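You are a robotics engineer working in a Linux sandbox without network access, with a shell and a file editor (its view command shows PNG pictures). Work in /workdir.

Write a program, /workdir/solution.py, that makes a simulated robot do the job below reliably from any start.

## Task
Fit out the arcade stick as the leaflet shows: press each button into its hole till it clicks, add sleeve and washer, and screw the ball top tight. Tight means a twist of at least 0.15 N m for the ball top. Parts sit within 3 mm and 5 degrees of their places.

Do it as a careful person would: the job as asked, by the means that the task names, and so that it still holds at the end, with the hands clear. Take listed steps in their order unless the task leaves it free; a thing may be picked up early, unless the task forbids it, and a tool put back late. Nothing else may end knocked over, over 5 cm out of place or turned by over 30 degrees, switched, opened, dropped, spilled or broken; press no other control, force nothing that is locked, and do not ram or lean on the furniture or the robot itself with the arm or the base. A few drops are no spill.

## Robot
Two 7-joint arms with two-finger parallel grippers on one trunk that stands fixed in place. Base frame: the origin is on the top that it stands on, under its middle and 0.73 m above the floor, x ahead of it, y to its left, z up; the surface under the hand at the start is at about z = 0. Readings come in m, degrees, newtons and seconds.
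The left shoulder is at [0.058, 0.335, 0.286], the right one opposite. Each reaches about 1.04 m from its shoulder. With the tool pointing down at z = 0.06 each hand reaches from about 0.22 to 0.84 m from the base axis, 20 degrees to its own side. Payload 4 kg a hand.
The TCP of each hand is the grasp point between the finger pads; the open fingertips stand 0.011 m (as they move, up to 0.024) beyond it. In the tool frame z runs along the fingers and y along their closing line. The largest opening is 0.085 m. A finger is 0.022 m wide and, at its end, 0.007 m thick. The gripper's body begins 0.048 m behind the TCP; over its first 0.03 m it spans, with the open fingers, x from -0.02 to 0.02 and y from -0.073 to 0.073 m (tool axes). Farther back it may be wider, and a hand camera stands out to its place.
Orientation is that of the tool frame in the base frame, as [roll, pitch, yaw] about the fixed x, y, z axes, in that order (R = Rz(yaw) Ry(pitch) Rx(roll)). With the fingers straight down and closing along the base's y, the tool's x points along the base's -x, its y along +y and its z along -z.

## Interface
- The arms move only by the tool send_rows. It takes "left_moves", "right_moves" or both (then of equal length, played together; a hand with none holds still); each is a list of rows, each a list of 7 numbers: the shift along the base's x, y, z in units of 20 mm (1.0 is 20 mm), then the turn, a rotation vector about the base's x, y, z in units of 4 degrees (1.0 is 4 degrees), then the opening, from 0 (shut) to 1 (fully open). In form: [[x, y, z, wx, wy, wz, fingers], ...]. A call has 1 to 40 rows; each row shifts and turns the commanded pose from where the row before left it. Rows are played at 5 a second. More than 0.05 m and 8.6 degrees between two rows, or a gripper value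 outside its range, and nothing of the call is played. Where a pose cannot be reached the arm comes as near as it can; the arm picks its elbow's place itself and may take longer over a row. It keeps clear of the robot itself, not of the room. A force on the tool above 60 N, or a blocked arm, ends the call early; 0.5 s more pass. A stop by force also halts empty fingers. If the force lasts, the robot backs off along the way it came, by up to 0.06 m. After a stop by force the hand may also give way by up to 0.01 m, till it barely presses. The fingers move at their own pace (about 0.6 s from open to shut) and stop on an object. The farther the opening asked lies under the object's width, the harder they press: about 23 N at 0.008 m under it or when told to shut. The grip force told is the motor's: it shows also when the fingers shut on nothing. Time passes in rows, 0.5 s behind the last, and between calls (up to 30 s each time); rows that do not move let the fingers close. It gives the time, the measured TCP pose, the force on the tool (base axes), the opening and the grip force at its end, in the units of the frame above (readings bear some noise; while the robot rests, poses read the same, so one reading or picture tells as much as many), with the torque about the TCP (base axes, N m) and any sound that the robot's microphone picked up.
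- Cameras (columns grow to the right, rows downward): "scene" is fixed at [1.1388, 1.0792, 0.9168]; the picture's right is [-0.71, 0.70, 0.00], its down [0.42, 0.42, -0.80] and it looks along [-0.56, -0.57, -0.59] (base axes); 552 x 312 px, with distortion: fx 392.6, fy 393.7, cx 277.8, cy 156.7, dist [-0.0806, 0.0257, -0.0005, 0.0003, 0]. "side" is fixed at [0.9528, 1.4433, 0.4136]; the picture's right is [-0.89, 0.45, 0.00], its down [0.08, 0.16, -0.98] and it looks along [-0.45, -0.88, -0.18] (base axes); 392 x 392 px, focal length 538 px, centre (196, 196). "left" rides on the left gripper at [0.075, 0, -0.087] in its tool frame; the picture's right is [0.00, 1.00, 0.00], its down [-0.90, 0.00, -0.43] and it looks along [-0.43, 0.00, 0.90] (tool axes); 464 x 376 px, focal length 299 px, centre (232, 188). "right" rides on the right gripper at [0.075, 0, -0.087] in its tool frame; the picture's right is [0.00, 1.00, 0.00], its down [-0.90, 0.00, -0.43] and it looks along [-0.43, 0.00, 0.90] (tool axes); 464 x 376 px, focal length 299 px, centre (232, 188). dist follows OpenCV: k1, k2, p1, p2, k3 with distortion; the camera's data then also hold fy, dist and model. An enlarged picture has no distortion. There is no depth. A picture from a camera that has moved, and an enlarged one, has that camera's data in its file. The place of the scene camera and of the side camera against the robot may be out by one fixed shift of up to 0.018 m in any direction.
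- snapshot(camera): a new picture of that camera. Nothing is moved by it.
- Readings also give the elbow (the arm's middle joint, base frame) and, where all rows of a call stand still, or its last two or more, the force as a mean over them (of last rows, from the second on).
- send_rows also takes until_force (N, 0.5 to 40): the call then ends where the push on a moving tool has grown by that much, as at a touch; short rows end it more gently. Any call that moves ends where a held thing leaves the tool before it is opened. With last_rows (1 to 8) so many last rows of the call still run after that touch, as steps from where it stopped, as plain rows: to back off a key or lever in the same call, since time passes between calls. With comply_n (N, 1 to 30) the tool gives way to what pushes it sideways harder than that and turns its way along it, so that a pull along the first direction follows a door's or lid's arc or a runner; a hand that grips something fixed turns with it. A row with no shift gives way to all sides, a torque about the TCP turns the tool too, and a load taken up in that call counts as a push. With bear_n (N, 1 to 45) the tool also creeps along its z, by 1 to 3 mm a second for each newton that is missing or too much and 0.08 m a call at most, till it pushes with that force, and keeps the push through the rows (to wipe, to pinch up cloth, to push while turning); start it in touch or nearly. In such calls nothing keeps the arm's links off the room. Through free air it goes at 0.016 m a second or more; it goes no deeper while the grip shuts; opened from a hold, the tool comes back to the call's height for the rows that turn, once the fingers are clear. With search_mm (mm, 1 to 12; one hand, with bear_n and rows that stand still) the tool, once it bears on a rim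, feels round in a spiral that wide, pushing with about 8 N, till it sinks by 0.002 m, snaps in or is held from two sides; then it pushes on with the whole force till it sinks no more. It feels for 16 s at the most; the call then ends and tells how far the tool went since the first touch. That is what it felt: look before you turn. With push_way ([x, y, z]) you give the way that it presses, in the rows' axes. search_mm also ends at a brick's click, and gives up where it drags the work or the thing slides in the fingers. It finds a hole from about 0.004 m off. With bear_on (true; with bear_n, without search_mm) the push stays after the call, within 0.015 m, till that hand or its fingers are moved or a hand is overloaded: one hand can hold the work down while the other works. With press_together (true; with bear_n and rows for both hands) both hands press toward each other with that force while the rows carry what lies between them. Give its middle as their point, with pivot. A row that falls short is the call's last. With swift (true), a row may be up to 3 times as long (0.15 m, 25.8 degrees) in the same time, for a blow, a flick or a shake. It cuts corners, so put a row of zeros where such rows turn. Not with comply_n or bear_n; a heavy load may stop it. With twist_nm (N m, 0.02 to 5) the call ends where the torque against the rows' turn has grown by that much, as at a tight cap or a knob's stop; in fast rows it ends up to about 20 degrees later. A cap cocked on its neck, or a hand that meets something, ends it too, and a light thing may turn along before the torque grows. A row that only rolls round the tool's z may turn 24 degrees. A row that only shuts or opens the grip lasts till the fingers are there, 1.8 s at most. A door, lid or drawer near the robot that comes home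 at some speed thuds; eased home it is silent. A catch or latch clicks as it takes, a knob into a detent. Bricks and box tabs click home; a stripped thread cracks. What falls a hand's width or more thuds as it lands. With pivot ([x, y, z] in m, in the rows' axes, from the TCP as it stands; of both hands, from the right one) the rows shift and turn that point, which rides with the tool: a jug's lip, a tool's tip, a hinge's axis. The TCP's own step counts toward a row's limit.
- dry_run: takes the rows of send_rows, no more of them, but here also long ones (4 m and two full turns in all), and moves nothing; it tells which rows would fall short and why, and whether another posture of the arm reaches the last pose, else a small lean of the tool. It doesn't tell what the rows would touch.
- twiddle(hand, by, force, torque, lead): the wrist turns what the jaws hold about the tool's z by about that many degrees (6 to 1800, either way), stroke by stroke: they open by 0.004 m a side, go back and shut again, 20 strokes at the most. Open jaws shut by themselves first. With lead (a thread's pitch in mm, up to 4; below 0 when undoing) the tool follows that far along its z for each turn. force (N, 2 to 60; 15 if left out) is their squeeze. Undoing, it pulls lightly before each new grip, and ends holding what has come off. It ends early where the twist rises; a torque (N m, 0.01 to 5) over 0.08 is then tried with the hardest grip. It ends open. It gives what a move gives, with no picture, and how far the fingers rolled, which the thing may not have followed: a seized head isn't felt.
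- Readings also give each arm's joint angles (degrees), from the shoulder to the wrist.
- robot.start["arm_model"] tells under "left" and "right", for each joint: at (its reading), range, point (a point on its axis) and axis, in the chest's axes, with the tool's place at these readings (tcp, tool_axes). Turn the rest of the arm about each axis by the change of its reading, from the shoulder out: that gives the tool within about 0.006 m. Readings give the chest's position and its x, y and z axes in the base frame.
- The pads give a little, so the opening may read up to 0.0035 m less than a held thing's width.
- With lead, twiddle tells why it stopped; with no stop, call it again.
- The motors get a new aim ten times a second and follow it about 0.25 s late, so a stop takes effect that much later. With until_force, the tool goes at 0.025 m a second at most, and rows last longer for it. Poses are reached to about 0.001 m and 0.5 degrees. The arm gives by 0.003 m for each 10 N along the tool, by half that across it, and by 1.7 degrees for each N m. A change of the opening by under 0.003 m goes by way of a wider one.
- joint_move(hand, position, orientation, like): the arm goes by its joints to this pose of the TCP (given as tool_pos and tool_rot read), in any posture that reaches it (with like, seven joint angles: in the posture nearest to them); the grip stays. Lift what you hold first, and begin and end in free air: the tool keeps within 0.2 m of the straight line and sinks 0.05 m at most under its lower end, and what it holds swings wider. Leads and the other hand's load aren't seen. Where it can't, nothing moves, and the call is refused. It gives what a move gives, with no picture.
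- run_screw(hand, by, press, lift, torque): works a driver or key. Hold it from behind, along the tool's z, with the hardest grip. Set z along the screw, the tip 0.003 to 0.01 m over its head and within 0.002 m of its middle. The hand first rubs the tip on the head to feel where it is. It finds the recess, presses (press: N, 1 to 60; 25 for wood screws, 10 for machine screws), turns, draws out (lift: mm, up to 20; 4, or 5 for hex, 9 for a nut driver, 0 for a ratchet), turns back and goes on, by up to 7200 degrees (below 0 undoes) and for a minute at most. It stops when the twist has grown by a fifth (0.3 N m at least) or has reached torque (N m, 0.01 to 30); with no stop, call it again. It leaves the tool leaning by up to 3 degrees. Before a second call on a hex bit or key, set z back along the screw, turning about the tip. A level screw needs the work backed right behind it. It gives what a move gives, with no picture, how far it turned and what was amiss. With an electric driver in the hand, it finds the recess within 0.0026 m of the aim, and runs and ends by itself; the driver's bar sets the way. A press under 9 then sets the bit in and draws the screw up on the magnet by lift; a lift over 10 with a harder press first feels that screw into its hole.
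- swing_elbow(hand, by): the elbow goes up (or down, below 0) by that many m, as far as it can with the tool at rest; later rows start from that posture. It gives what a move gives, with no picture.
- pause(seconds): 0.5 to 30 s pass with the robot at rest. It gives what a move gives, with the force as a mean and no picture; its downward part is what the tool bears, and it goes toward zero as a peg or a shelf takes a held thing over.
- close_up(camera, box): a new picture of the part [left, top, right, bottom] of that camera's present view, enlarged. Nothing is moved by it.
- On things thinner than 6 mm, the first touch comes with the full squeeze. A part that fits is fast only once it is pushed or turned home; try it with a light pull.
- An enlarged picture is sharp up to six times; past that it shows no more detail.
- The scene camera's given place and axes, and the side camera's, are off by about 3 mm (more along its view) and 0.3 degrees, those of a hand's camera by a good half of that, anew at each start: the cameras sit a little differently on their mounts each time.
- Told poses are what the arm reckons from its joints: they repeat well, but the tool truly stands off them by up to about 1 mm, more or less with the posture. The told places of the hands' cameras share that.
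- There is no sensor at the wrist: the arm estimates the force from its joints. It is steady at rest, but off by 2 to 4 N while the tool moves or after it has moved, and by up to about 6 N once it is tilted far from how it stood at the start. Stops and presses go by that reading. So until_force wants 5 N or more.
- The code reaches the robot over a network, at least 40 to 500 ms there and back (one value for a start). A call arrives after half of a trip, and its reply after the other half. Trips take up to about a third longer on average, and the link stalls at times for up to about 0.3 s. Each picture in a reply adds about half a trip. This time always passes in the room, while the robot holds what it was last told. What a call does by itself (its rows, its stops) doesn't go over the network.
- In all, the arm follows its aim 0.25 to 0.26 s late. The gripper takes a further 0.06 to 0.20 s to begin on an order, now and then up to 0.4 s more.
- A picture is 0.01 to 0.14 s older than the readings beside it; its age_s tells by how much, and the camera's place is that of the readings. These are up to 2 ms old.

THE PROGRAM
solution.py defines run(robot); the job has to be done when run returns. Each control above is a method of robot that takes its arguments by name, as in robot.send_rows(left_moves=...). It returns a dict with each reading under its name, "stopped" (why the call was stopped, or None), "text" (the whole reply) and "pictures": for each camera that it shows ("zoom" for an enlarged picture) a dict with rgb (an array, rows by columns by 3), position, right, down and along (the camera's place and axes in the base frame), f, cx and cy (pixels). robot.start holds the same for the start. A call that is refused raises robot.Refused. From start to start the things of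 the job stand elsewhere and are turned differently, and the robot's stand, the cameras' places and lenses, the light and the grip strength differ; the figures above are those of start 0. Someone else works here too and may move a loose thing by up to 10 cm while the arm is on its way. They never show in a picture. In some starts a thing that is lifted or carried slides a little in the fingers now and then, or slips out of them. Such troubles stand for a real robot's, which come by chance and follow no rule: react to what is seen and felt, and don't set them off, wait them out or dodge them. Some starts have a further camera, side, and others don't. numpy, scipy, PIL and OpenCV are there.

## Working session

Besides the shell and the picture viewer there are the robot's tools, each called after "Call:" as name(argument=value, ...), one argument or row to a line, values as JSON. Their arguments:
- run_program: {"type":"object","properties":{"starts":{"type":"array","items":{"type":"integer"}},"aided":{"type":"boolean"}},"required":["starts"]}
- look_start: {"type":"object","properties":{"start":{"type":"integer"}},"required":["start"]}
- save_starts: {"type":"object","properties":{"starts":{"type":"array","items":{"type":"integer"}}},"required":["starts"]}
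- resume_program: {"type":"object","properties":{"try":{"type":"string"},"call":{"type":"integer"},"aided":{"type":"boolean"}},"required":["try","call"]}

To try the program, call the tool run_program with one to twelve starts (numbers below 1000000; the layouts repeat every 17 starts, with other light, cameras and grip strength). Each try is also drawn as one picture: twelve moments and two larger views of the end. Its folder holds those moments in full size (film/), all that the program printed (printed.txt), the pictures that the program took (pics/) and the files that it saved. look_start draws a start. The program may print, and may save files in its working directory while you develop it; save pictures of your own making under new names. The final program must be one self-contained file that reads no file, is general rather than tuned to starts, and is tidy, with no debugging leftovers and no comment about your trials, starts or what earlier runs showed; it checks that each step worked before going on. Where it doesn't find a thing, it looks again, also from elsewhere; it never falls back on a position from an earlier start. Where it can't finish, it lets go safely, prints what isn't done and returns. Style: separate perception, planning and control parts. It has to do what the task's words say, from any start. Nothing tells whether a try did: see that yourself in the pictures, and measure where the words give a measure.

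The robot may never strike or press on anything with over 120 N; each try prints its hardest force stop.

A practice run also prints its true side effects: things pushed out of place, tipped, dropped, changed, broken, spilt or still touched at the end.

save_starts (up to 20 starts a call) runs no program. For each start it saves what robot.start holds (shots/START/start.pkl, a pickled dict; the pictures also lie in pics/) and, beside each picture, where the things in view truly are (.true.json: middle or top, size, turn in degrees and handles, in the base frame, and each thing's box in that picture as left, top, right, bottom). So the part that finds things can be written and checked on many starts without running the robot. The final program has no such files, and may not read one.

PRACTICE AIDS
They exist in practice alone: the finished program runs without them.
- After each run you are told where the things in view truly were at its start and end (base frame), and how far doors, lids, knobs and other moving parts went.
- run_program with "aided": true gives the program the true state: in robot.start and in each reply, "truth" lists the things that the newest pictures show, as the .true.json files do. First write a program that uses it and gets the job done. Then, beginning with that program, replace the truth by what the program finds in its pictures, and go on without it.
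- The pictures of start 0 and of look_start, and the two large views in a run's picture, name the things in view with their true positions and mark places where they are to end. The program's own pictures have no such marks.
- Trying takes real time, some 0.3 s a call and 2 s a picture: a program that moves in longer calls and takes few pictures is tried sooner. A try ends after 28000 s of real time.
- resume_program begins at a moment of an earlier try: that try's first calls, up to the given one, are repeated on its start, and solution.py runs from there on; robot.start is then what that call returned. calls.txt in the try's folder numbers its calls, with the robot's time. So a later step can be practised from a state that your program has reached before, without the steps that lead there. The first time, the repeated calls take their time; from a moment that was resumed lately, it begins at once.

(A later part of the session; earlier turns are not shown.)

```bash
cd /workdir && sed -n 655,850p runs/022_start103/calls.log | cut -c1-230 | grep -v "close_up\|snapshot"
```

```text
   # >> insert ('yellow', 9, 0.002)
424 send_rows l t 758.8 real 1247 [0.3845, 0.543, 0.111] [-179.3, -0.9, 6.3] F [-2.0, -0.1, 0.3] gap 0.0328 q [-34, 26, -1, 115, 1, 38, 26]  
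   # held yellow [-1.5  0.7 18.9] ax [-0.008 -0.014 -1.   ] tilt 179.1 sc 0.77 -> yellow [-1.4  0.6 18.9] ax [-0.006 -0.014 -1.   ] tilt 179.1 sc 0.76 
   # case [308.7 465.5  59. ] [-0.95 -1.49 54.47] moved [ 0.2 -0.1  0. ] share 0.99
427 send_rows l t 761.3 real 1252 [0.3844, 0.5424, 0.108] [-179.7, -1.3, 6.4] F [-1.3, -1.1, 1.0] gap 0.0328 q [-35, 26, -1, 115, 0, 37, 27]  
428 send_rows l t 764.4 real 1256 [0.3844, 0.5426, 0.087] [-179.3, -1.6, 6.4] F [-1.5, 0.6, 2.1] gap 0.0328 q [-34, 28, -1, 117, 1, 33, 26] {'until_force': 6.0} 
   # inserted True height 7.0
   # >> leave_in_place ('yellow', 9, 0.002)
429 send_rows l t 766.2 real 1258 [0.3844, 0.5425, 0.0869] [-179.3, -1.6, 6.4] F [-1.3, 0.5, 2.1] gap 0.0384 q [-34, 28, -1, 117, 1, 33, 26]  
430 send_rows l t 768.5 real 1260 [0.3829, 0.5425, 0.1325] [-179.3, -1.7, 6.4] F [-0.7, -0.2, -0.1] gap 0.0384 q [-34, 23, -1, 114, 0, 41, 27]  
   # >> press ('yellow', 9, 0.002)
431 send_rows l t 770.6 real 1262 [0.3828, 0.5424, 0.1322] [-179.3, -1.6, 6.4] F [-1.6, 0.2, 0.8] gap 0.0 q [-34, 23, -1, 114, 0, 41, 27]  
432 joint_move l t 772.0 real 1264 [0.3833, 0.5417, 0.1434] [179.3, -1.6, 15.1] F [-0.9, 0.2, -1.2] gap 0.0 q [-34, 22, 1, 113, -2, 44, 21]  
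433 send_rows l t 773.2 real 1265 [0.3832, 0.5418, 0.1432] [179.3, -1.6, 15.0] F [-0.8, 0.4, -0.4] gap 0.0 q [-34, 22, 1, 113, -2, 44, 21]  
   # case [308.6 465.5  59.1] [-0.95 -1.5  54.52] moved [-0.1  0.1  0.1] share 0.98
   # place yellow [383.8 542.1  64. ] ax [-0.039  0.001  0.999] tilt 2.2 sc 0.66 offset [-0.   0.1  0.9] 
436 send_rows l t 776.2 real 1270 [0.3823, 0.5424, 0.0988] [179.3, -1.5, 15.0] F [-0.4, -0.1, 0.8] gap 0.0 q [-34, 27, 0, 116, -2, 36, 22]  
437 send_rows l t 779.1 real 1275 [0.3829, 0.5421, 0.09] [179.3, -1.5, 15.0] F [-0.6, 1.5, 2.1] gap 0.0 q [-34, 28, 0, 117, -2, 34, 22] {'until_force': 9} heard: snap / stopped in row 10 (left hand): TOUCH
438 send_rows l t 781.6 real 1279 [0.3829, 0.5424, 0.1429] [179.3, -1.6, 15.0] F [-1.1, 1.7, -1.1] gap 0.0 q [-34, 22, 1, 113, -2, 43, 21]  
   # >> attempt ('sleeve', 0, 0.019)
   # >> inspect_sleeve 
439 joint_move l t 786.2 real 1286 [0.4078, 0.0737, 0.1712] [179.7, 21.9, -180.0] F [-1.4, -0.2, -0.1] gap 0.0 q [13, 25, -46, 117, 55, 45, 86]  
440 send_rows l t 787.4 real 1288 [0.408, 0.0742, 0.1712] [179.8, 21.9, -179.9] F [-1.2, -0.8, -0.7] gap 0.0 q [13, 25, -46, 117, 55, 45, 86]  
442 joint_move l t 794.2 real 1298 [0.5739, 0.0738, 0.156] [179.9, -2.1, -0.1] F [0.3, 0.1, 1.0] gap 0.0 q [42, 43, 28, 75, -20, 65, -12]  
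443 send_rows l t 795.4 real 1300 [0.5738, 0.0739, 0.1561] [179.9, -2.1, -0.1] F [0.4, -0.2, 0.6] gap 0.0 q [42, 43, 28, 75, -20, 65, -12]  
   # >> approach  ('sleeve', 0, 0.019)
   # plan_pick sleeve [552.5  73.5   8.9] ax [ 1.    -0.004 -0.017] tilt 91.0 sc 0.68 lean<= 50 -> [] cpu 0.0
   # plan_pick sleeve [552.5  73.5   8.9] ax [ 1.    -0.004 -0.017] tilt 91.0 sc 0.68 lean<= 50 -> [] cpu 0.0
   # plan_pick sleeve [552.5  73.5   8.9] ax [ 1.    -0.004 -0.017] tilt 91.0 sc 0.68 lean<= 90 -> [] cpu 0.1
   # plan_pick sleeve [552.5  73.5   8.9] ax [ 1.    -0.004 -0.017] tilt 91.0 sc 0.68 lean<= 90 -> [] cpu 0.1
   # plan_pick sleeve [552.5  73.5   8.9] ax [ 1.    -0.004 -0.017] tilt 91.0 sc 0.68 lean<= 135 -> ('cost 6.2 clear 4.3', 'lean', 72, 'low', np.True_) cpu 1.1
445 joint_move l t 800.7 real 1311 [0.558, 0.0731, 0.135] [-179.8, 18.9, -0.3] F [-2.4, 0.8, -1.1] gap 0.0 q [23, 56, 0, 50, -7, 91, -22]  
446 send_rows l t 801.9 real 1313 [0.5583, 0.0733, 0.1346] [-179.8, 18.9, -0.3] F [-2.7, 0.8, -0.5] gap 0.0 q [23, 56, 0, 50, -7, 91, -22]  
447 send_rows l t 803.9 real 1315 [0.5583, 0.0732, 0.1346] [-179.8, 18.9, -0.3] F [-2.7, 0.5, -0.5] gap 0.0556 q [23, 56, 0, 50, -7, 91, -22]  
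   # identify sleeve [543.  74.   9.] -> sleeve [551.6  73.4   6. ] ax [ 1.     0.001 -0.013] tilt 90.7 sc 0.74 
   # identify white [524. 146.  20.] -> None 
   # identify sleeve [537.  38.  20.] -> None 
   # plan_pick sleeve [551.6  73.4   6. ] ax [ 1.     0.001 -0.013] tilt 90.7 sc 0.74 lean<= 50 -> [] cpu 0.0
   # plan_pick sleeve [551.6  73.4   6. ] ax [ 1.     0.001 -0.013] tilt 90.7 sc 0.74 lean<= 50 -> [] cpu 0.0
   # plan_pick sleeve [551.6  73.4   6. ] ax [ 1.     0.001 -0.013] tilt 90.7 sc 0.74 lean<= 90 -> [] cpu 0.1
   # plan_pick sleeve [551.6  73.4   6. ] ax [ 1.     0.001 -0.013] tilt 90.7 sc 0.74 lean<= 90 -> [] cpu 0.1
   # plan_pick sleeve [551.6  73.4   6. ] ax [ 1.     0.001 -0.013] tilt 90.7 sc 0.74 lean<= 135 -> ('cost 5.8 clear 4.3', 'lean', 72, 'low', np.True_) cpu 1.2
452 joint_move l t 811.5 real 1332 [0.5584, 0.0734, 0.1345] [-179.8, 18.9, 0.2] F [-1.7, 0.7, -1.0] gap 0.0556 q [23, 56, 0, 50, -8, 91, -22]  
453 send_rows l t 812.7 real 1333 [0.5583, 0.0733, 0.1346] [-179.8, 18.9, 0.2] F [-1.5, 1.2, -1.2] gap 0.0556 q [23, 56, 0, 50, -8, 91, -22]  
   # >> pick  
454 send_rows l t 814.5 real 1335 [0.5583, 0.0733, 0.1346] [-179.8, 18.9, 0.2] F [-1.5, 1.7, -1.5] gap 0.0244 q [23, 56, 0, 50, -8, 91, -22]  
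455 send_rows l t 819.5 real 1340 [0.5575, 0.0737, 0.0314] [179.9, 18.6, 0.1] F [-1.5, 2.0, 1.5] gap 0.0244 q [23, 63, 0, 56, -8, 78, -20] {'until_force': 7.0} 
456 send_rows l t 822.5 real 1344 [0.5577, 0.0737, 0.0261] [-180.0, 18.5, 0.1] F [-1.6, 1.1, 1.1] gap 0.0244 q [23, 63, 0, 56, -8, 78, -20] {'until_force': 6.0} stopped in row 11 (left hand): TOUCH
457 send_rows l t 823.8 real 1346 [0.5578, 0.0735, 0.0273] [179.9, 18.5, 0.1] F [-1.5, 1.0, -0.4] gap 0.0244 q [23, 63, 0, 56, -8, 78, -20]  
458 send_rows l t 825.6 real 1348 [0.5578, 0.0735, 0.0274] [179.9, 18.5, 0.1] F [-1.4, 0.9, -0.3] gap 0.0124 q [23, 63, 0, 56, -8, 78, -20]  
459 send_rows l t 829.4 real 1355 [0.5584, 0.0732, 0.1345] [179.9, 18.5, 0.1] F [-2.7, 1.4, -0.7] gap 0.0124 q [23, 56, 0, 51, -7, 90, -22]  
   # held sleeve [ 1.1 -0.  21.8] ax [ 0.951  0.    -0.309] tilt 108.0 sc 0.00 -> sleeve [ 0.9  0.8 21.4] ax [ 0.949 -0.001 -0.314] tilt 108.3 sc 0.86 
   # >> put_down ('sleeve', 0, 0.019)
461 joint_move l t 833.7 real 1365 [0.4674, 0.0608, 0.1359] [-179.9, 18.2, 47.8] F [-1.5, 0.4, -0.8] gap 0.0124 q [23, 38, 0, 88, -20, 61, -60]  
462 send_rows l t 834.9 real 1367 [0.4673, 0.0609, 0.1357] [-179.9, 18.2, 47.8] F [-1.3, 0.8, -1.0] gap 0.0124 q [23, 38, 0, 88, -20, 61, -60]  
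   # held sleeve [ 0.9  0.8 21.4] ax [ 0.949 -0.001 -0.314] tilt 108.3 sc 0.86 -> sleeve [ 0.5  0.4 21.4] ax [ 0.949 -0.001 -0.314] tilt 108.3 sc 0.88 
464 send_rows l t 840.3 real 1379 [0.4666, 0.061, 0.038] [179.7, 18.2, 48.2] F [-1.2, 0.6, 1.5] gap 0.0124 q [22, 47, -1, 93, -22, 48, -54] {'until_force': 7.0} 
465 send_rows l t 842.7 real 1382 [0.4675, 0.0611, 0.0334] [179.7, 18.4, 48.1] F [-1.3, -0.2, 3.0] gap 0.0124 q [22, 48, -1, 93, -23, 48, -54] {'until_force': 5.0} stopped in row 8 (left hand): TOUCH
466 send_rows l t 844.5 real 1384 [0.4675, 0.061, 0.0334] [179.7, 18.4, 48.1] F [-1.1, -0.2, 1.9] gap 0.0176 q [22, 48, -1, 93, -22, 48, -54]  
467 send_rows l t 848.1 real 1388 [0.4671, 0.0609, 0.1357] [179.6, 18.4, 48.1] F [-1.3, 0.1, 0.2] gap 0.0176 q [23, 38, 0, 89, -20, 61, -59]  
   # >> attempt ('sleeve', 0, 0.019)
   # >> inspect_sleeve 
468 joint_move l t 849.9 real 1391 [0.5021, 0.1272, 0.1361] [-179.9, 22.0, 59.8] F [-2.2, 0.7, 0.5] gap 0.0176 q [12, 39, 0, 89, -24, 62, -58]  
469 send_rows l t 851.1 real 1396 [0.5023, 0.127, 0.1363] [-180.0, 21.9, 59.8] F [-1.7, 1.1, 0.4] gap 0.0176 q [12, 38, 0, 89, -24, 62, -58]  
471 joint_move l t 856.9 real 1402 [0.3958, 0.0777, 0.1817] [172.1, 11.0, -76.7] F [-0.9, 1.0, -1.9] gap 0.0176 q [14, 38, -39, 88, 21, 76, 19]  
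472 joint_move l t 859.6 real 1405 [0.4099, 0.0091, 0.1518] [179.9, 9.9, -140.2] F [-1.1, 0.7, -0.3] gap 0.0176 q [16, 45, -57, 94, 50, 70, 53]  
473 send_rows l t 860.9 real 1406 [0.4099, 0.0094, 0.152] [179.9, 9.9, -140.0] F [-1.4, 0.3, 0.0] gap 0.0176 q [16, 45, -57, 94, 50, 70, 53]  
   # >> approach  ('sleeve', 0, 0.019)
   # plan_pick sleeve [463.9  56.9  11.9] ax [ 0.665  0.747 -0.002] tilt 90.1 sc 0.83 lean<= 50 -> ('cost 6.0 clear 6.0', 'lean', 45, 'low', np.True_) cpu 0.2
475 joint_move l t 863.9 real 1411 [0.416, 0.0331, 0.1825] [173.2, -7.3, -137.2] F [-2.4, 2.2, -0.7] gap 0.0176 q [3, 49, -63, 84, 35, 78, 70]  
476 joint_move l t 866.2 real 1414 [0.4728, 0.0664, 0.1331] [179.9, -45.0, -131.4] F [-1.9, 1.3, 1.6] gap 0.0176 q [-19, 70, -67, 78, 17, 72, 96]  
477 send_rows l t 867.4 real 1415 [0.4727, 0.0664, 0.1331] [179.9, -44.9, -131.4] F [-1.6, 1.1, 1.0] gap 0.0176 q [-19, 70, -67, 78, 17, 72, 96]  
478 send_rows l t 869.3 real 1417 [0.4727, 0.0664, 0.1331] [179.9, -44.9, -131.4] F [-2.0, 1.2, 1.3] gap 0.0548 q [-19, 70, -67, 78, 17, 72, 96]  
   # identify sleeve [458.  50.  12.] -> sleeve [450.6  42.6   8.7] ax [-0.664 -0.746 -0.04 ] tilt 92.3 sc 0.74 
   # plan_pick sleeve [462.6  56.    9.4] ax [0.664 0.746 0.04 ] tilt 87.7 sc 0.74 lean<= 50 -> ('cost 5.2 clear 5.5', 'lean', 45, 'low', np.True_) cpu 0.2
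481 joint_move l t 873.2 real 1427 [0.4706, 0.0656, 0.133] [179.8, -42.7, -131.4] F [-0.4, 1.0, -0.1] gap 0.0548 q [-18, 68, -66, 79, 18, 71, 95]  
482 send_rows l t 874.4 real 1428 [0.4708, 0.0655, 0.1329] [179.8, -42.8, -131.4] F [-0.1, 0.8, 0.2] gap 0.0548 q [-18, 68, -66, 79, 18, 71, 95]  
   # >> pick  
483 send_rows l t 876.2 real 1430 [0.4708, 0.0655, 0.1329] [179.8, -42.8, -131.4] F [0.5, 0.6, 0.5] gap 0.0236 q [-18, 68, -66, 79, 18, 71, 95]  
484 send_rows l t 881.3 real 1436 [0.4706, 0.0655, 0.0311] [-179.8, -42.8, -132.1] F [-1.3, 0.4, 5.8] gap 0.024 q [-17, 77, -61, 80, 22, 63, 99] {'until_force': 7.0} 
485 send_rows l t 883.2 real 1439 [0.4707, 0.0655, 0.0312] [-179.8, -42.8, -132.0] F [-1.1, -0.3, 3.9] gap 0.0236 q [-17, 77, -61, 80, 22, 63, 99] {'until_force': 6.0} stopped in row 5 (left hand): TOUCH
486 send_rows l t 884.4 real 1441 [0.4707, 0.0655, 0.0312] [-179.8, -42.8, -132.0] F [-0.8, -0.4, 3.3] gap 0.0236 q [-17, 77, -61, 80, 22, 63, 99]  
487 send_rows l t 886.0 real 1444 [0.4707, 0.0652, 0.0322] [-179.8, -42.8, -132.0] F [-1.3, -0.4, 1.4] gap 0.0128 q [-17, 77, -61, 80, 22, 63, 99]  
488 send_rows l t 889.7 real 1451 [0.4705, 0.0652, 0.1332] [-179.8, -42.8, -132.0] F [-1.2, -1.5, -0.1] gap 0.0128 q [-18, 68, -66, 79, 17, 71, 96]  
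   # held sleeve [-1.9  0.  20.5] ax [-0.707 -0.    -0.707] tilt 135.0 sc 0.00 -> sleeve [-3.4  0.3 20.5] ax [-0.771 -0.028 -0.636] tilt 129.5 sc 0.89 
   # >> carry ('sleeve', 0, 0.019)
490 joint_move l t 892.4 real 1457 [0.4218, 0.104, 0.178] [160.0, -29.4, -115.2] F [-0.5, -0.4, -0.1] gap 0.0124 q [-14, 55, -58, 81, 13, 81, 80]  
491 joint_move l t 895.4 real 1462 [0.3297, 0.285, 0.1771] [150.4, 25.9, -84.5] F [-0.9, 0.2, -0.6] gap 0.0124 q [3, 36, -24, 100, 17, 87, 43]  
492 joint_move l t 898.0 real 1467 [0.2733, 0.3868, 0.1474] [-175.9, 49.2, -39.3] F [-0.9, -0.2, -0.4] gap 0.0124 q [16, 36, 0, 116, 22, 75, 10]  
493 send_rows l t 899.2 real 1469 [0.2734, 0.3866, 0.1475] [-176.0, 49.1, -39.3] F [-1.2, 0.1, -0.8] gap 0.0124 q [15, 36, 0, 116, 22, 75, 10]  
   # held sleeve [-3.4  0.3 20.5] ax [-0.771 -0.028 -0.636] tilt 129.5 sc 0.89 -> sleeve [-4.9  0.4 19. ] ax [-0.762  0.001 -0.648] tilt 130.4 sc 0.76 
   # case [310.6 464.6  59.1] [-0.8  -1.09 53.99] moved [ 2.  -1.  -0.1] share 0.77
   # >> insert ('sleeve', 0, 0.019)
496 send_rows l t 901.7 real 1476 [0.2736, 0.3868, 0.1317] [-178.7, 48.5, -41.4] F [-2.4, 2.5, 0.3] gap 0.0124 q [14, 38, -1, 116, 22, 72, 11]  
   # held sleeve [-4.9  0.4 19. ] ax [-0.762  0.001 -0.648] tilt 130.4 sc 0.76 -> sleeve [-4.8  0.7 19.1] ax [-0.761 -0.005 -0.649] tilt 130.4 sc 0.75 
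   # case [310.  464.6  59. ] [-0.55 -0.74 54.3 ] moved [-0.5  0.1 -0.1] share 0.93
499 send_rows l t 904.1 real 1482 [0.2754, 0.3871, 0.1307] [-178.8, 48.9, -41.5] F [-1.0, 2.4, 0.1] gap 0.0124 q [14, 38, -1, 116, 22, 73, 11]  
500 send_rows l t 906.8 real 1488 [0.2752, 0.3869, 0.1182] [-178.8, 48.9, -41.5] F [0.6, 0.2, 0.8] gap 0.0124 q [14, 40, 0, 116, 22, 71, 10] {'until_force': 6.0} stopped in row 9 (left hand): TOUCH
501 send_rows l t 911.5 real 1501 [0.2761, 0.3858, 0.1036] [-179.2, 48.4, -41.2] F [-0.1, 1.1, 4.0] gap 0.0124 q [14, 42, 0, 116, 22, 69, 10] {'search_mm': 3} the left tool went since the first touch: [0.0006, -0.0006, -0.014] / s
502 send_rows l t 913.0 real 1505 [0.2762, 0.3859, 0.1031] [-179.2, 48.4, -41.2] F [0.8, 2.2, 2.6] gap 0.0124 q [14, 42, 0, 116, 22, 69, 10] {'until_force': 6.0} stopped in row 3 (left hand): TOUCH
   # inserted True height 35.6
   # >> leave_in_place ('sleeve', 0, 0.019)
503 send_rows l t 914.8 real 1508 [0.2759, 0.3858, 0.1032] [-179.3, 48.9, -41.3] F [0.5, 2.4, 2.6] gap 0.0176 q [14, 42, 0, 116, 22, 69, 10]  
504 send_rows l t 917.0 real 1511 [0.2755, 0.3855, 0.1483] [-179.2, 48.8, -41.3] F [-1.2, 1.3, -1.8] gap 0.0176 q [14, 36, -1, 115, 22, 76, 12]  
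   # >> look_at_place ('sleeve', 0, 0.019)
505 joint_move l t 919.5 real 1514 [0.3007, 0.3987, 0.1833] [179.8, 10.0, -0.2] F [-1.4, -1.2, -2.0] gap 0.0176 q [-10, 10, 4, 123, 2, 57, 13]  
506 send_rows l t 920.7 real 1515 [0.3006, 0.3985, 0.1831] [179.8, 10.1, -0.3] F [-1.1, -0.7, -1.9] gap 0.0176 q [-10, 10, 4, 123, 2, 57, 13]  
   # case [309.8 465.3  59. ] [-0.51 -0.77 54.46] moved [-0.2  0.6  0. ] share 0.99
   # place sleeve [262.  398.3  76.7] ax [-0.064  0.005  0.998] tilt 3.7 sc 0.58 offset [ 0.1 -0.3 -0.7] 
   # >> attempt ('washer', 0, 0.001)
   # >> approach  ('washer', 0, 0.001)
   # plan_pick washer [443.9 249.5  14.5] ax [0. 0. 1.] tilt 0.0 sc 0.80 lean<= 20 -> ('cost 1.5 clear 6.4', 'lean', 0, 'low', np.False_) cpu 0.7
510 joint_move l t 926.1 real 1524 [0.4437, 0.2486, 0.1306] [179.8, 0.0, -39.9] F [-2.3, 1.2, 1.7] gap 0.0176 q [11, 25, -1, 112, 0, 44, 28]  
511 send_rows l t 927.3 real 1525 [0.4435, 0.2491, 0.1309] [179.8, 0.0, -39.8] F [-1.6, 0.8, 1.7] gap 0.0176 q [11, 25, -1, 112, 0, 44, 28]  
512 send_rows l t 929.2 real 1527 [0.4435, 0.2491, 0.1308] [179.8, 0.0, -39.8] F [-1.5, 1.0, 1.7] gap 0.0548 q [11, 25, -1, 112, 0, 44, 28]  
   # identify washer [444. 249.  14.] -> washer [444.  251.2  16.2] ax [ 0.002 -0.008  1.   ] tilt 0.5 sc 0.76 
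   # identify white [475. 185.  20.] -> None 
   # plan_pick washer [444.  251.2  16.2] ax [0. 0. 1.] tilt 0.0 sc 0.76 lean<= 20 -> ('cost 1.3 clear 6.4', 'lean', 0, 'low', np.False_) cpu 0.9
516 joint_move l t 935.2 real 1537 [0.444, 0.2515, 0.1307] [179.8, 0.0, -39.8] F [-0.8, -0.2, 1.1] gap 0.0548 q [11, 25, -1, 112, 0, 44, 28]  
517 send_rows l t 936.5 real 1538 [0.444, 0.2513, 0.1308] [179.8, 0.0, -39.8] F [-0.7, -0.3, 1.0] gap 0.0548 q [11, 25, -1, 112, 0, 44, 28]  
   # >> pick  
518 send_rows l t 938.1 real 1540 [0.444, 0.2513, 0.1307] [179.8, 0.0, -39.8] F [-0.5, 0.1, 1.0] gap 0.0488 q [11, 25, -1, 112, 0, 44, 28]  
519 send_rows l t 942.7 real 1546 [0.4439, 0.2512, 0.035] [-179.7, 0.1, -40.3] F [-0.1, -1.4, 2.3] gap 0.0488 q [11, 36, 0, 117, 1, 27, 28] {'until_force': 7.0} 
520 send_rows l t 944.3 real 1548 [0.4438, 0.2511, 0.0321] [-179.7, 0.1, -40.3] F [0.0, -0.8, 2.3] gap 0.0488 q [11, 37, 0, 117, 1, 26, 28] {'until_force': 6.0} 
521 send_rows l t 946.2 real 1550 [0.4439, 0.2512, 0.0322] [-179.7, 0.1, -40.3] F [0.0, -1.5, 2.3] gap 0.0372 q [11, 37, 0, 117, 1, 26, 28]  
522 send_rows l t 949.8 real 1555 [0.4443, 0.2509, 0.1302] [-179.7, 0.0, -39.8] F [-1.7, -0.2, -1.7] gap 0.0372 q [11, 25, -1, 112, 1, 43, 27]  
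   # held washer [ 0.   0.  16.6] ax [ 0.  0. -1.] tilt 180.0 sc 0.00 -> washer [-1.4  1.  14.2] ax [ 0.066 -0.159 -0.985] tilt 170.1 sc 0.82 
   # >> carry ('washer', 0, 0.001)
524 send_rows l t 951.6 real 1559 [0.4436, 0.2511, 0.1406] [-179.7, 0.1, -39.8] F [-1.8, -1.0, -0.6] gap 0.0372 q [11, 24, -1, 111, 1, 45, 27]  
525 joint_move l t 955.2 real 1565 [0.3265, 0.3732, 0.171] [-167.8, 8.8, 43.6] F [0.8, 0.7, 1.5] gap 0.0372 q [31, 20, 46, 119, -9, 61, -22]  
526 joint_move l t 958.2 real 1569 [0.263, 0.3994, 0.1406] [-171.6, -3.4, 126.0] F [-1.1, 0.3, 1.8] gap 0.0372 q [45, 31, 88, 135, -32, 57, -61]  
527 send_rows l t 959.4 real 1571 [0.2631, 0.3993, 0.1407] [-171.6, -3.4, 126.0] F [-1.7, 0.2, 1.8] gap 0.0372 q [45, 31, 88, 135, -32, 57, -61]  
   # held washer [-1.4  1.  14.2] ax [ 0.066 -0.159 -0.985] tilt 170.1 sc 0.82 -> washer [-0.6 -0.4 13.9] ax [ 0.06  -0.166 -0.984] tilt 169.8 sc 0.84 
   # case [309.7 465.4  58.6] [-0.5  -0.71 54.39] moved [-0.1  0.2 -0.4] share 0.99
   # >> insert ('washer', 0, 0.001)
530 send_rows l t 962.2 real 1576 [0.2625, 0.4006, 0.1134] [-171.6, -3.4, 126.0] F [-0.5, 2.0, 2.4] gap 0.0372 q [39, 33, 81, 137, -37, 52, -56]  
   # held washer [-0.6 -0.4 13.9] ax [ 0.06  -0.166 -0.984] tilt 169.8 sc 0.84 -> washer [-0.8 -0.6 13.9] ax [ 0.059 -0.158 -0.986] tilt 170.3 sc 0.84 
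   # case [309.8 465.5  58.4] [-0.48 -0.66 54.43] moved [ 0.1  0.1 -0.2] share 0.99
533 send_rows l t 964.7 real 1582 [0.2632, 0.402, 0.113] [-171.6, -3.5, 126.3] F [-3.3, 4.1, 8.1] gap 0.0056 q [38, 34, 81, 137, -37, 53, -56]  
   # PRINT Step 11 (washer): the part slipped out of the fingers.
   # >> attempt ('washer', 0, 0.001)
   # >> look_at_place ('washer', 0, 0.001)
534 send_rows l t 966.4 real 1587 [0.264, 0.4017, 0.1317] [-171.8, -3.6, 126.4] F [0.4, 3.6, -16.4] gap 0.0052 q [43, 32, 85, 136, -33, 55, -60]  
535 joint_move l t 968.2 real 1591 [0.2615, 0.4111, 0.147] [-174.4, 1.4, 118.0] F [-1.2, -1.1, -0.2] gap 0.0 q [43, 23, 88, 136, -29, 53, -52]  stopped (left hand): the held thing left the tool; the commanded pose is now the measu
536 joint_move l t 970.7 real 1595 [0.2552, 0.4378, 0.1651] [-179.9, 10.0, 99.9] F [-1.4, -0.2, 1.9] gap 0.0 q [28, 12, 81, 135, -25, 53, -30]  
537 send_rows l t 971.9 real 1596 [0.2553, 0.4374, 0.165] [-179.9, 10.0, 99.9] F [-1.7, 0.1, 2.2] gap 0.0 q [28, 12, 81, 135, -25, 53, -30]  
   # case [308.3 463.4  58.5] [-0.49 -0.66 54.39] moved [-1.5 -2.1  0.1] share 0.16
   # >> locate_case
540 joint_move l t 976.8 real 1604 [0.3263, 0.4378, 0.2874] [179.8, -26.0, 120.0] F [-1.8, 0.7, -0.3] gap 0.0 q [65, 42, 107, 111, -15, 76, -72]  
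541 send_rows l t 978.0 real 1606 [0.3262, 0.438, 0.2872] [179.9, -25.9, 120.0] F [-1.6, 0.8, 0.2] gap 0.0 q [65, 42, 107, 111, -15, 76, -72]  
542 send_rows l t 980.1 real 1608 [0.3262, 0.438, 0.2871] [179.9, -25.9, 120.0] F [-1.4, 0.7, 0.2] gap 0.0852 q [65, 42, 107, 111, -15, 76, -72]  
   # case [300.4 459.4  58.6] [-0.78 -1.38 53.33] moved [-2.4 -2.2  0.6] share 0.82
   # place None offset None 
545 joint_move l t 986.7 real 1617 [0.2903, 0.3931, 0.1646] [-179.9, 10.0, 0.0] F [-1.4, 2.9, 0.5] gap 0.0852 q [114, -18, 119, 128, 20, 55, -8]  
546 send_rows l t 987.9 real 1618 [0.2904, 0.3934, 0.1647] [-179.9, 10.0, 0.1] F [-1.2, 2.4, 0.3] gap 0.0852 q [114, -18, 119, 128, 20, 55, -8]  
   # case [300.8 459.2  58.8] [-0.84 -1.48 53.36] moved [ 0.4 -0.1  0.3] share 0.99
   # place None offset None 
```

```bash
cd /workdir && sed -n 296,366p src/30_planning.py; cat src/40_control.py
```

```text
    if back.any():
        for share in (0.15, 0.35, 0.65, 1.0):
            index = index[obstacles.hand_clearance(p[index] + share * back[index], R[index], spheres) > need]
    cost = cost + 150 * np.maximum(0.012 - clear, 0)
    index = index[np.argsort(cost[index], kind="stable")]
    for batch in np.array_split(index, max(1, len(index) // 150)):
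        hover, which = chain.solve(p[batch] + back[batch], R[batch])
        which = batch[which]
        if not len(which):
            continue
        q, arrived = chain.track(hover, p[which], R[which])
        slack = np.minimum(chain.slack(hover), chain.slack(q))
        room = np.minimum(obstacles.arm_clearance(hover), obstacles.arm_clearance(q))
        elbow = chain.links(q)[:, 1, 2]
        wrist = np.degrees(np.minimum(np.abs(q[:, 5]), np.abs(hover[:, 5])))
        total = (cost[which] + 0.25 * travel_time(hover, q_now) + 0.15 * np.maximum(18 - slack, 0)
                 + 40 * np.maximum(0.05 - room, 0) + 3 * np.maximum(0.58 - elbow, 0)
                 + 0.08 * np.maximum(20 - wrist, 0) + 0.5 * travel_time(hover, q))
        good = np.flatnonzero(arrived & (slack > 4) & (room > 0.004))
        good = good[np.argsort(total[good])]
        good = good[np.sort(np.unique(which[good], return_index=True)[1])][:count]
        if len(good):
            return [Reach(total[k], hover[k], Pose(p[i], R[i]), clear[i], i) for k, i in zip(good, which[good])]
    return []


def tool_axes(yaw, pitch):
    """Fingers down, the camera looking toward yaw, then tipped that way by pitch (degrees)."""
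    return spin(UP, np.radians(yaw)) @ spin([0.0, 1.0, 0.0], -np.radians(pitch)) @ np.diag([-1.0, 1.0, -1.0])


def plan_route(obstacles, start, goal, spheres, rng):
    """Postures that lead from start to goal along straight lines in joint space, or None."""
    chain = obstacles.own
    ends = np.array([start, goal])
    at_ends = obstacles.posture_clearance(ends, spheres)
    end_p, end_R, _, _ = chain.forward(ends)

    def is_free(a, b):
        q = np.linspace(a, b, 3 + int(np.degrees(np.abs(a - b)).max() / 1.5))
        p = chain.forward(q)[0]
        if p[:, 2].min() < min(p[0, 2], p[-1, 2]) - 0.04 or segment_distance(p, p[0], p[-1] + 1e-6).max() > 0.17:
            return False
        need = np.min([np.full(len(q), 0.014)] + [at_ends[k] - 0.002 + 0.03 * np.abs(q - ends[k]).max(1)
                                                  for k in (0, 1)], 0)
        return (obstacles.posture_clearance(q, spheres) > need).all()

    if is_free(start, goal):
        return [goal]
    rises = np.repeat([0.03, 0.06, 0.1, 0.16], 2)
    lifted, arrived = chain.track(np.tile(ends, (4, 1)), np.tile(end_p, (4, 1)) + rises[:, None] * UP,
                                  np.tile(end_R, (4, 1, 1)), 6)
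    nodes = np.concatenate([ends, lifted[arrived & (chain.slack(lifted) > 2)]])
    between = np.linspace(start, goal, 7)[1:-1]
    raised, arrived = chain.track(between, chain.forward(between)[0] * [1, 1, 0] + (end_p[:, 2].max() + 0.03) * UP,
                                  chain.forward(between)[1], 6)
    nodes = np.concatenate([nodes, between, raised[arrived & (chain.slack(raised) > 2)]])
    blocked = {(0, 1)}
    free = set()
    for spread in (0.0, 0.25, 0.5, 0.9):
        if spread:
            extra = start + rng.random((250, 1)) * (goal - start) + rng.normal(0, spread, (250, 7))
            extra = extra[(chain.slack(extra) > 5) & (chain.forward(extra)[1][:, 2, 2] < -0.3)]
            nodes = np.concatenate([nodes, extra[obstacles.posture_clearance(extra, spheres) > 0.025][:30]])
        usable = np.r_[True, True, obstacles.posture_clearance(nodes[2:], spheres) > min(0.014, at_ends.min())]
        cost = (travel_time(nodes[:, None], nodes[None]) + 1.2) * np.outer(usable, usable)
        cost += 3 * chain.forward(nodes)[0][:, 2] * (cost > 0)
        for _ in range(120):
            for i, j in blocked:
                cost[i, j] = cost[j, i] = 0
            distance, previous = dijkstra(cost, indices=0, return_predecessors=True)
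# ======================================================================================
# Control
# ======================================================================================

class Setback(Exception):
    """A step went wrong in a way that a fresh look and another try may mend."""


class Slipped(Setback):
    """The held part left the fingers."""


class Arm:
    """One arm with its gripper and camera. Rows are relative, so it keeps the commanded pose."""

    def __init__(self, robot, name):
        self.robot, self.name, self.reading = robot, name, robot.start
        chest = Pose(np.array(robot.start["chest position"]), np.transpose(robot.start["chest axes"]))
        self.chain = Chain(robot.start["arm_model"][name], chest)
        self.aim = self.pose
        self.opening = float(np.clip(self.gap / FULL_GAP, 0, 1))
        self.mount = np.zeros(6)    # shift and turn of the camera on its mount; zero till it is measured
        self.held = None            # the part in the fingers, in the tool frame
        self.sounds = []

    @property
    def pose(self):
        axes = Rotation.from_euler("xyz", self.reading[self.name + "_tool_rot"], degrees=True)
        return Pose(np.array(self.reading[self.name + "_tool_pos"]), axes.as_matrix())

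    @property
    def q(self):
        return np.radians(self.reading[self.name + "_joint angles"])

    @property
    def gap(self):
        return self.reading[self.name + "_finger_gap"]

    @property
    def load(self):
        """The held part, in the base frame."""
        return self.held.out_of_frame(self.pose)

    @property
    def spheres(self):
        return np.concatenate([hand_spheres(self.gap)] + ([load_spheres(self.held)] if self.held else []))

    def _take(self, reply):
        self.reading = reply
        self.sounds += [line for line in reply["text"].splitlines() if line.startswith("heard")]
        if self.held is not None and ("left the tool" in reply["text"] or self.gap < self.held.shape.radius
                                      or reply[self.name + "_gripper_force"] < 1):
            self.aim = self.pose
            raise Slipped("the part slipped out of the fingers")

    def _rows(self, start, goal, step):
        shift, twist = goal.p - start.p, np.degrees(rotvec_of(goal.R @ start.R.T))
        count = int(np.clip(np.ceil(max(length(shift) / step, length(twist) / 6)), 1, 38))
        return [[*map(float, shift / count / 0.02), *map(float, twist / count / 4), self.opening]] * count

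    def _still(self, count):
        return [[0.0] * 6 + [self.opening]] * count

    def _send(self, rows, **options):
        self._take(self.robot.send_rows(**{self.name + "_moves": rows}, **options))

    def settle(self):
        self._send(self._still(2))

    def corrected(self, goal):
        """The pose to command so that the tool comes to the goal; in free air it rests slightly off its aim."""
        return Pose(goal.p + self.aim.p - self.pose.p, goal.R @ self.pose.R.T @ self.aim.R)

    def move(self, goal, step=0.012):
        """Straight to a pose through free air."""
        self._send(self._rows(self.aim, goal, step) + self._still(1))
        self.aim = goal
        if self.reading["stopped"] or "out of reach" in self.reading["text"]:
            self.aim = self.pose
            if length(self.pose.p - goal.p) > 0.004:
                raise Setback("the hand did not get where it was sent")

    def feel(self, goal, force=6.0, step=0.005):
        """Straight toward a pose till something is touched; tells whether it was."""
        start = self.aim
        self._send(self._rows(start, goal, step), until_force=force)
        text, way = self.reading["text"], unit(goal.p - start.p)
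        self.aim = goal
        if "out of reach" in text or (self.reading["stopped"] and "row's line" not in text):
            self.aim = self.pose
            if length(self.pose.p - goal.p) > 0.003 and not self.reading["stopped"]:
                raise Setback("the hand did not get where it was sent")
        elif self.reading["stopped"]:
            self.aim = Pose(start.p + way * ((self.pose.p - start.p) @ way), goal.R)
        return bool(self.reading["stopped"])

    def search(self, way, width_mm, force=8.0):
        """Feels round in a spiral till the held part sinks onto its place."""
        self._send(self._still(4), bear_n=force, search_mm=width_mm, push_way=[float(x) for x in way])
        self.aim = self.pose

    def set_gap(self, gap):
        """Opens or shuts the fingers and waits for them."""
        self.opening = float(np.clip(gap / FULL_GAP, 0, 1))
        self._send(self._still(3))

    def ease_shut(self, gap):
        """Shuts the fingers slowly to an opening, for a light grip."""
        openings = np.linspace(self.opening, gap / FULL_GAP, 25)
        self.opening = float(openings[-1])
        self._send([[0.0] * 6 + [float(opening)] for opening in openings] + self._still(2))

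    def release(self, gap):
        self.held = None
        self.set_gap(gap)

    def joint_move(self, q, splits=3):
        """By the joints to a posture; tells whether the robot took the order.

        A refused move is split where the upper arm passes the vertical, or else in the middle.
        """
        goal, now = self.chain.pose(q), self.q
        try:
            reply = self.robot.joint_move(
                hand=self.name, position=[float(x) for x in goal.p], like=[float(x) for x in np.degrees(q)],
                orientation=[float(x) for x in Rotation.from_matrix(goal.R).as_euler("xyz", degrees=True)])
        except self.robot.Refused:
            share = now[1] / (now[1] - q[1]) if now[1] * q[1] < -0.002 else 0.5
            return splits > 0 and all(self.joint_move(x, splits - 1) for x in (now + share * (q - now), q))
        self._take(reply)
        self.aim = goal
        if reply["stopped"] or length(self.pose.p - goal.p) > 0.004:
            self.aim = self.pose
            raise Setback("the arm was stopped on its way")
        return True

    def twiddle(self, degrees, torque, lead_mm):
        """Turns what lies between the fingers; gives the degrees after which the torque was met, or None."""
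        self.held = None
        self._take(self.robot.twiddle(hand=self.name, by=degrees, torque=torque, lead=lead_mm))
        self.aim, self.opening = self.pose, float(np.clip(self.gap / FULL_GAP, 0, 1))
        rolled = re.search(r"fingers rolled: (-?[\d.]+)", self.reading["text"])
        return abs(float(rolled[1])) if rolled and "rose to the torque" in self.reading["text"] else None

    def _view(self, picture):
        return View(picture, self.mount, self.pose, self.gap)

    def snapshot(self):
        return self._view(self.robot.snapshot(camera=self.name)["pictures"][self.name])

    def close_up(self, point, half_size):
        """An enlarged picture of what lies within half_size of a point."""
        lens = self.robot.start["pictures"][self.name]
        size = np.array(lens["rgb"].shape[1::-1], float)
        x = CAMERA_AXES @ (self.pose.to_local(point) - CAMERA_PLACE)
        depth = max(x[2], 0.03)
        half = size * np.clip(lens["f"] * half_size / depth / size[1], 1 / 12, 0.45)
        middle = np.clip([lens["cx"], lens["cy"]] + lens["f"] * x[:2] / depth, half, size - half)
        box = [float(v) for v in (*(middle - half), *(middle + half))]
        return self._view(self.robot.close_up(camera=self.name, box=box)["pictures"]["zoom"])


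class Rig:
    """The two arms and their travel among the known things. One arm works while the other is parked."""

    def __init__(self, robot, world):
        self.world, self.rng = world, np.random.default_rng(0)
        self.working, self.idle = Arm(robot, "left"), Arm(robot, "right")

    def obstacles(self, arm, other_posture=None):
        other = self.idle if arm is self.working else self.working
        posture = other.q if other_posture is None else other_posture
        return Obstacles(self.world, arm.chain, other.chain.links(posture[None])[0], self.world.parts)

    def rise(self, arm):
        """Straight up to the height at which the hand may travel."""
        short = HOVER - lowest_point(arm.aim.p[None], arm.aim.R[None], arm.spheres)[0]
        if short > 0.006:
            arm.move(arm.aim.shifted(short * UP))

    def follow(self, arm, posture):
        """Goes to a posture; tells whether there was a free way."""
        route = plan_route(self.obstacles(arm).with_floor(HOVER - 0.02), arm.q, posture, arm.spheres, self.rng)
        return route is not None and all(arm.joint_move(q) for q in route)

    def travel(self, arm, postures):
        """Goes to the first of the postures to which there is a free way, and gives its index."""
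        self.rise(arm)
        for index, posture in enumerate(postures):
            if np.abs(posture - arm.q).max() < 0.01 or self.follow(arm, posture):
                return index
        self.step_back(arm)
        raise Setback("there is no free way for the arm")

    def step_back(self, arm):
        """Goes to some roomy posture near by, from which other ways may be free."""
        obstacles, postures = self.obstacles(arm).with_floor(HOVER - 0.02), arm.chain.rest_postures
        postures = postures[np.argsort(travel_time(postures, arm.q) + 4 * self.rng.random(len(postures)))[:100]]
        for posture in postures[obstacles.posture_clearance(postures, arm.spheres) > 0.04][:3]:
            if self.follow(arm, posture):
                return

    def reach(self, arm, reaches):
        """Goes to the hover of one of the reaches and comes to rest there."""
        index = self.travel(arm, [r.hover for r in reaches])
        arm.settle()
        return index

    def parking(self, arm, work):
        other = self.idle if arm is self.working else self.working
        return plan_parking(self.obstacles(arm), arm.q, work, other.chain.shoulder)

    def park(self, arm, work):
        self.travel(arm, self.parking(arm, work))

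    def choose(self, plan, work, switch=True):
        """Makes that arm the working one for which plan(arm, obstacles) finds something, and gives what it finds.

        work holds the places that the other arm has to leave free.
        """
        found = plan(self.working, self.obstacles(self.working))
        for arm, other in [(self.working, self.idle), (self.idle, self.working)][:1 + switch]:
            if not found:
                postures = self.parking(other, work)
                if plan(arm, self.obstacles(arm, postures[0])):
                    self.travel(other, postures)
                    self.working, self.idle = arm, other
                    found = plan(arm, self.obstacles(arm))
        return found
```

```bash
cd /workdir && cat runs/022_start105/printed.txt runs/022_start112/printed.txt; grep -n "PRINT\|>> attempt ('washer'\|>> attempt ('ball'" runs/022_start105/calls.log runs/022_start112/calls.log | cut -c1-170
```

```text
Step 11 (washer): the part slipped out of the fingers.
Step 11 (washer): the part is not in its place.
Step 11 (washer): the part slipped out of the fingers.
Step 11 (washer): the part is not where it was.
Step 11 (washer): the part is not where it was.
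Step 11 (washer): the part was not found.
Step 11 (washer): the part is not where it was.
The arcade stick is fitted out.
calls 719 t 1217.5 cpu 159
Step 11 (washer): the part slipped out of the fingers.
Step 11 (washer): the fingers did not close on the part.
The arcade stick is fitted out.
calls 633 t 1217.0 cpu 126
runs/022_start105/calls.log:655:   # >> attempt ('washer', 0, 0.001)
runs/022_start105/calls.log:680:   # PRINT Step 11 (washer): the part slipped out of the fingers.
runs/022_start105/calls.log:681:   # >> attempt ('washer', 0, 0.001)
runs/022_start105/calls.log:704:   # PRINT Step 11 (washer): the part is not in its place.
runs/022_start105/calls.log:705:   # >> attempt ('washer', 0, 0.001)
runs/022_start105/calls.log:778:   # PRINT Step 11 (washer): the part slipped out of the fingers.
runs/022_start105/calls.log:779:   # >> attempt ('washer', 0, 0.001)
runs/022_start105/calls.log:800:   # PRINT Step 11 (washer): the part is not where it was.
runs/022_start105/calls.log:801:   # >> attempt ('washer', 0, 0.001)
runs/022_start105/calls.log:820:   # PRINT Step 11 (washer): the part is not where it was.
runs/022_start105/calls.log:821:   # >> attempt ('washer', 0, 0.001)
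runs/022_start105/calls.log:894:   # PRINT Step 11 (washer): the part was not found.
runs/022_start105/calls.log:895:   # >> attempt ('washer', 0, 0.001)
runs/022_start105/calls.log:925:   # PRINT Step 11 (washer): the part is not where it was.
runs/022_start105/calls.log:926:   # >> attempt ('washer', 0, 0.001)
runs/022_start105/calls.log:980:   # >> attempt ('ball', 0, 0.0425)
runs/022_start105/calls.log:1059:   # PRINT The arcade stick is fitted out.
runs/022_start112/calls.log:738:   # >> attempt ('washer', 0, 0.001)
runs/022_start112/calls.log:761:   # PRINT Step 11 (washer): the part slipped out of the fingers.
runs/022_start112/calls.log:762:   # >> attempt ('washer', 0, 0.001)
runs/022_start112/calls.log:792:   # PRINT Step 11 (washer): the fingers did not close on the part.
runs/022_start112/calls.log:793:   # >> attempt ('washer', 0, 0.001)
runs/022_start112/calls.log:845:   # >> attempt ('ball', 0, 0.0425)
runs/022_start112/calls.log:898:   # >> attempt ('ball', 0, 0.0425)
runs/022_start112/calls.log:973:   # PRINT The arcade stick is fitted out.
```

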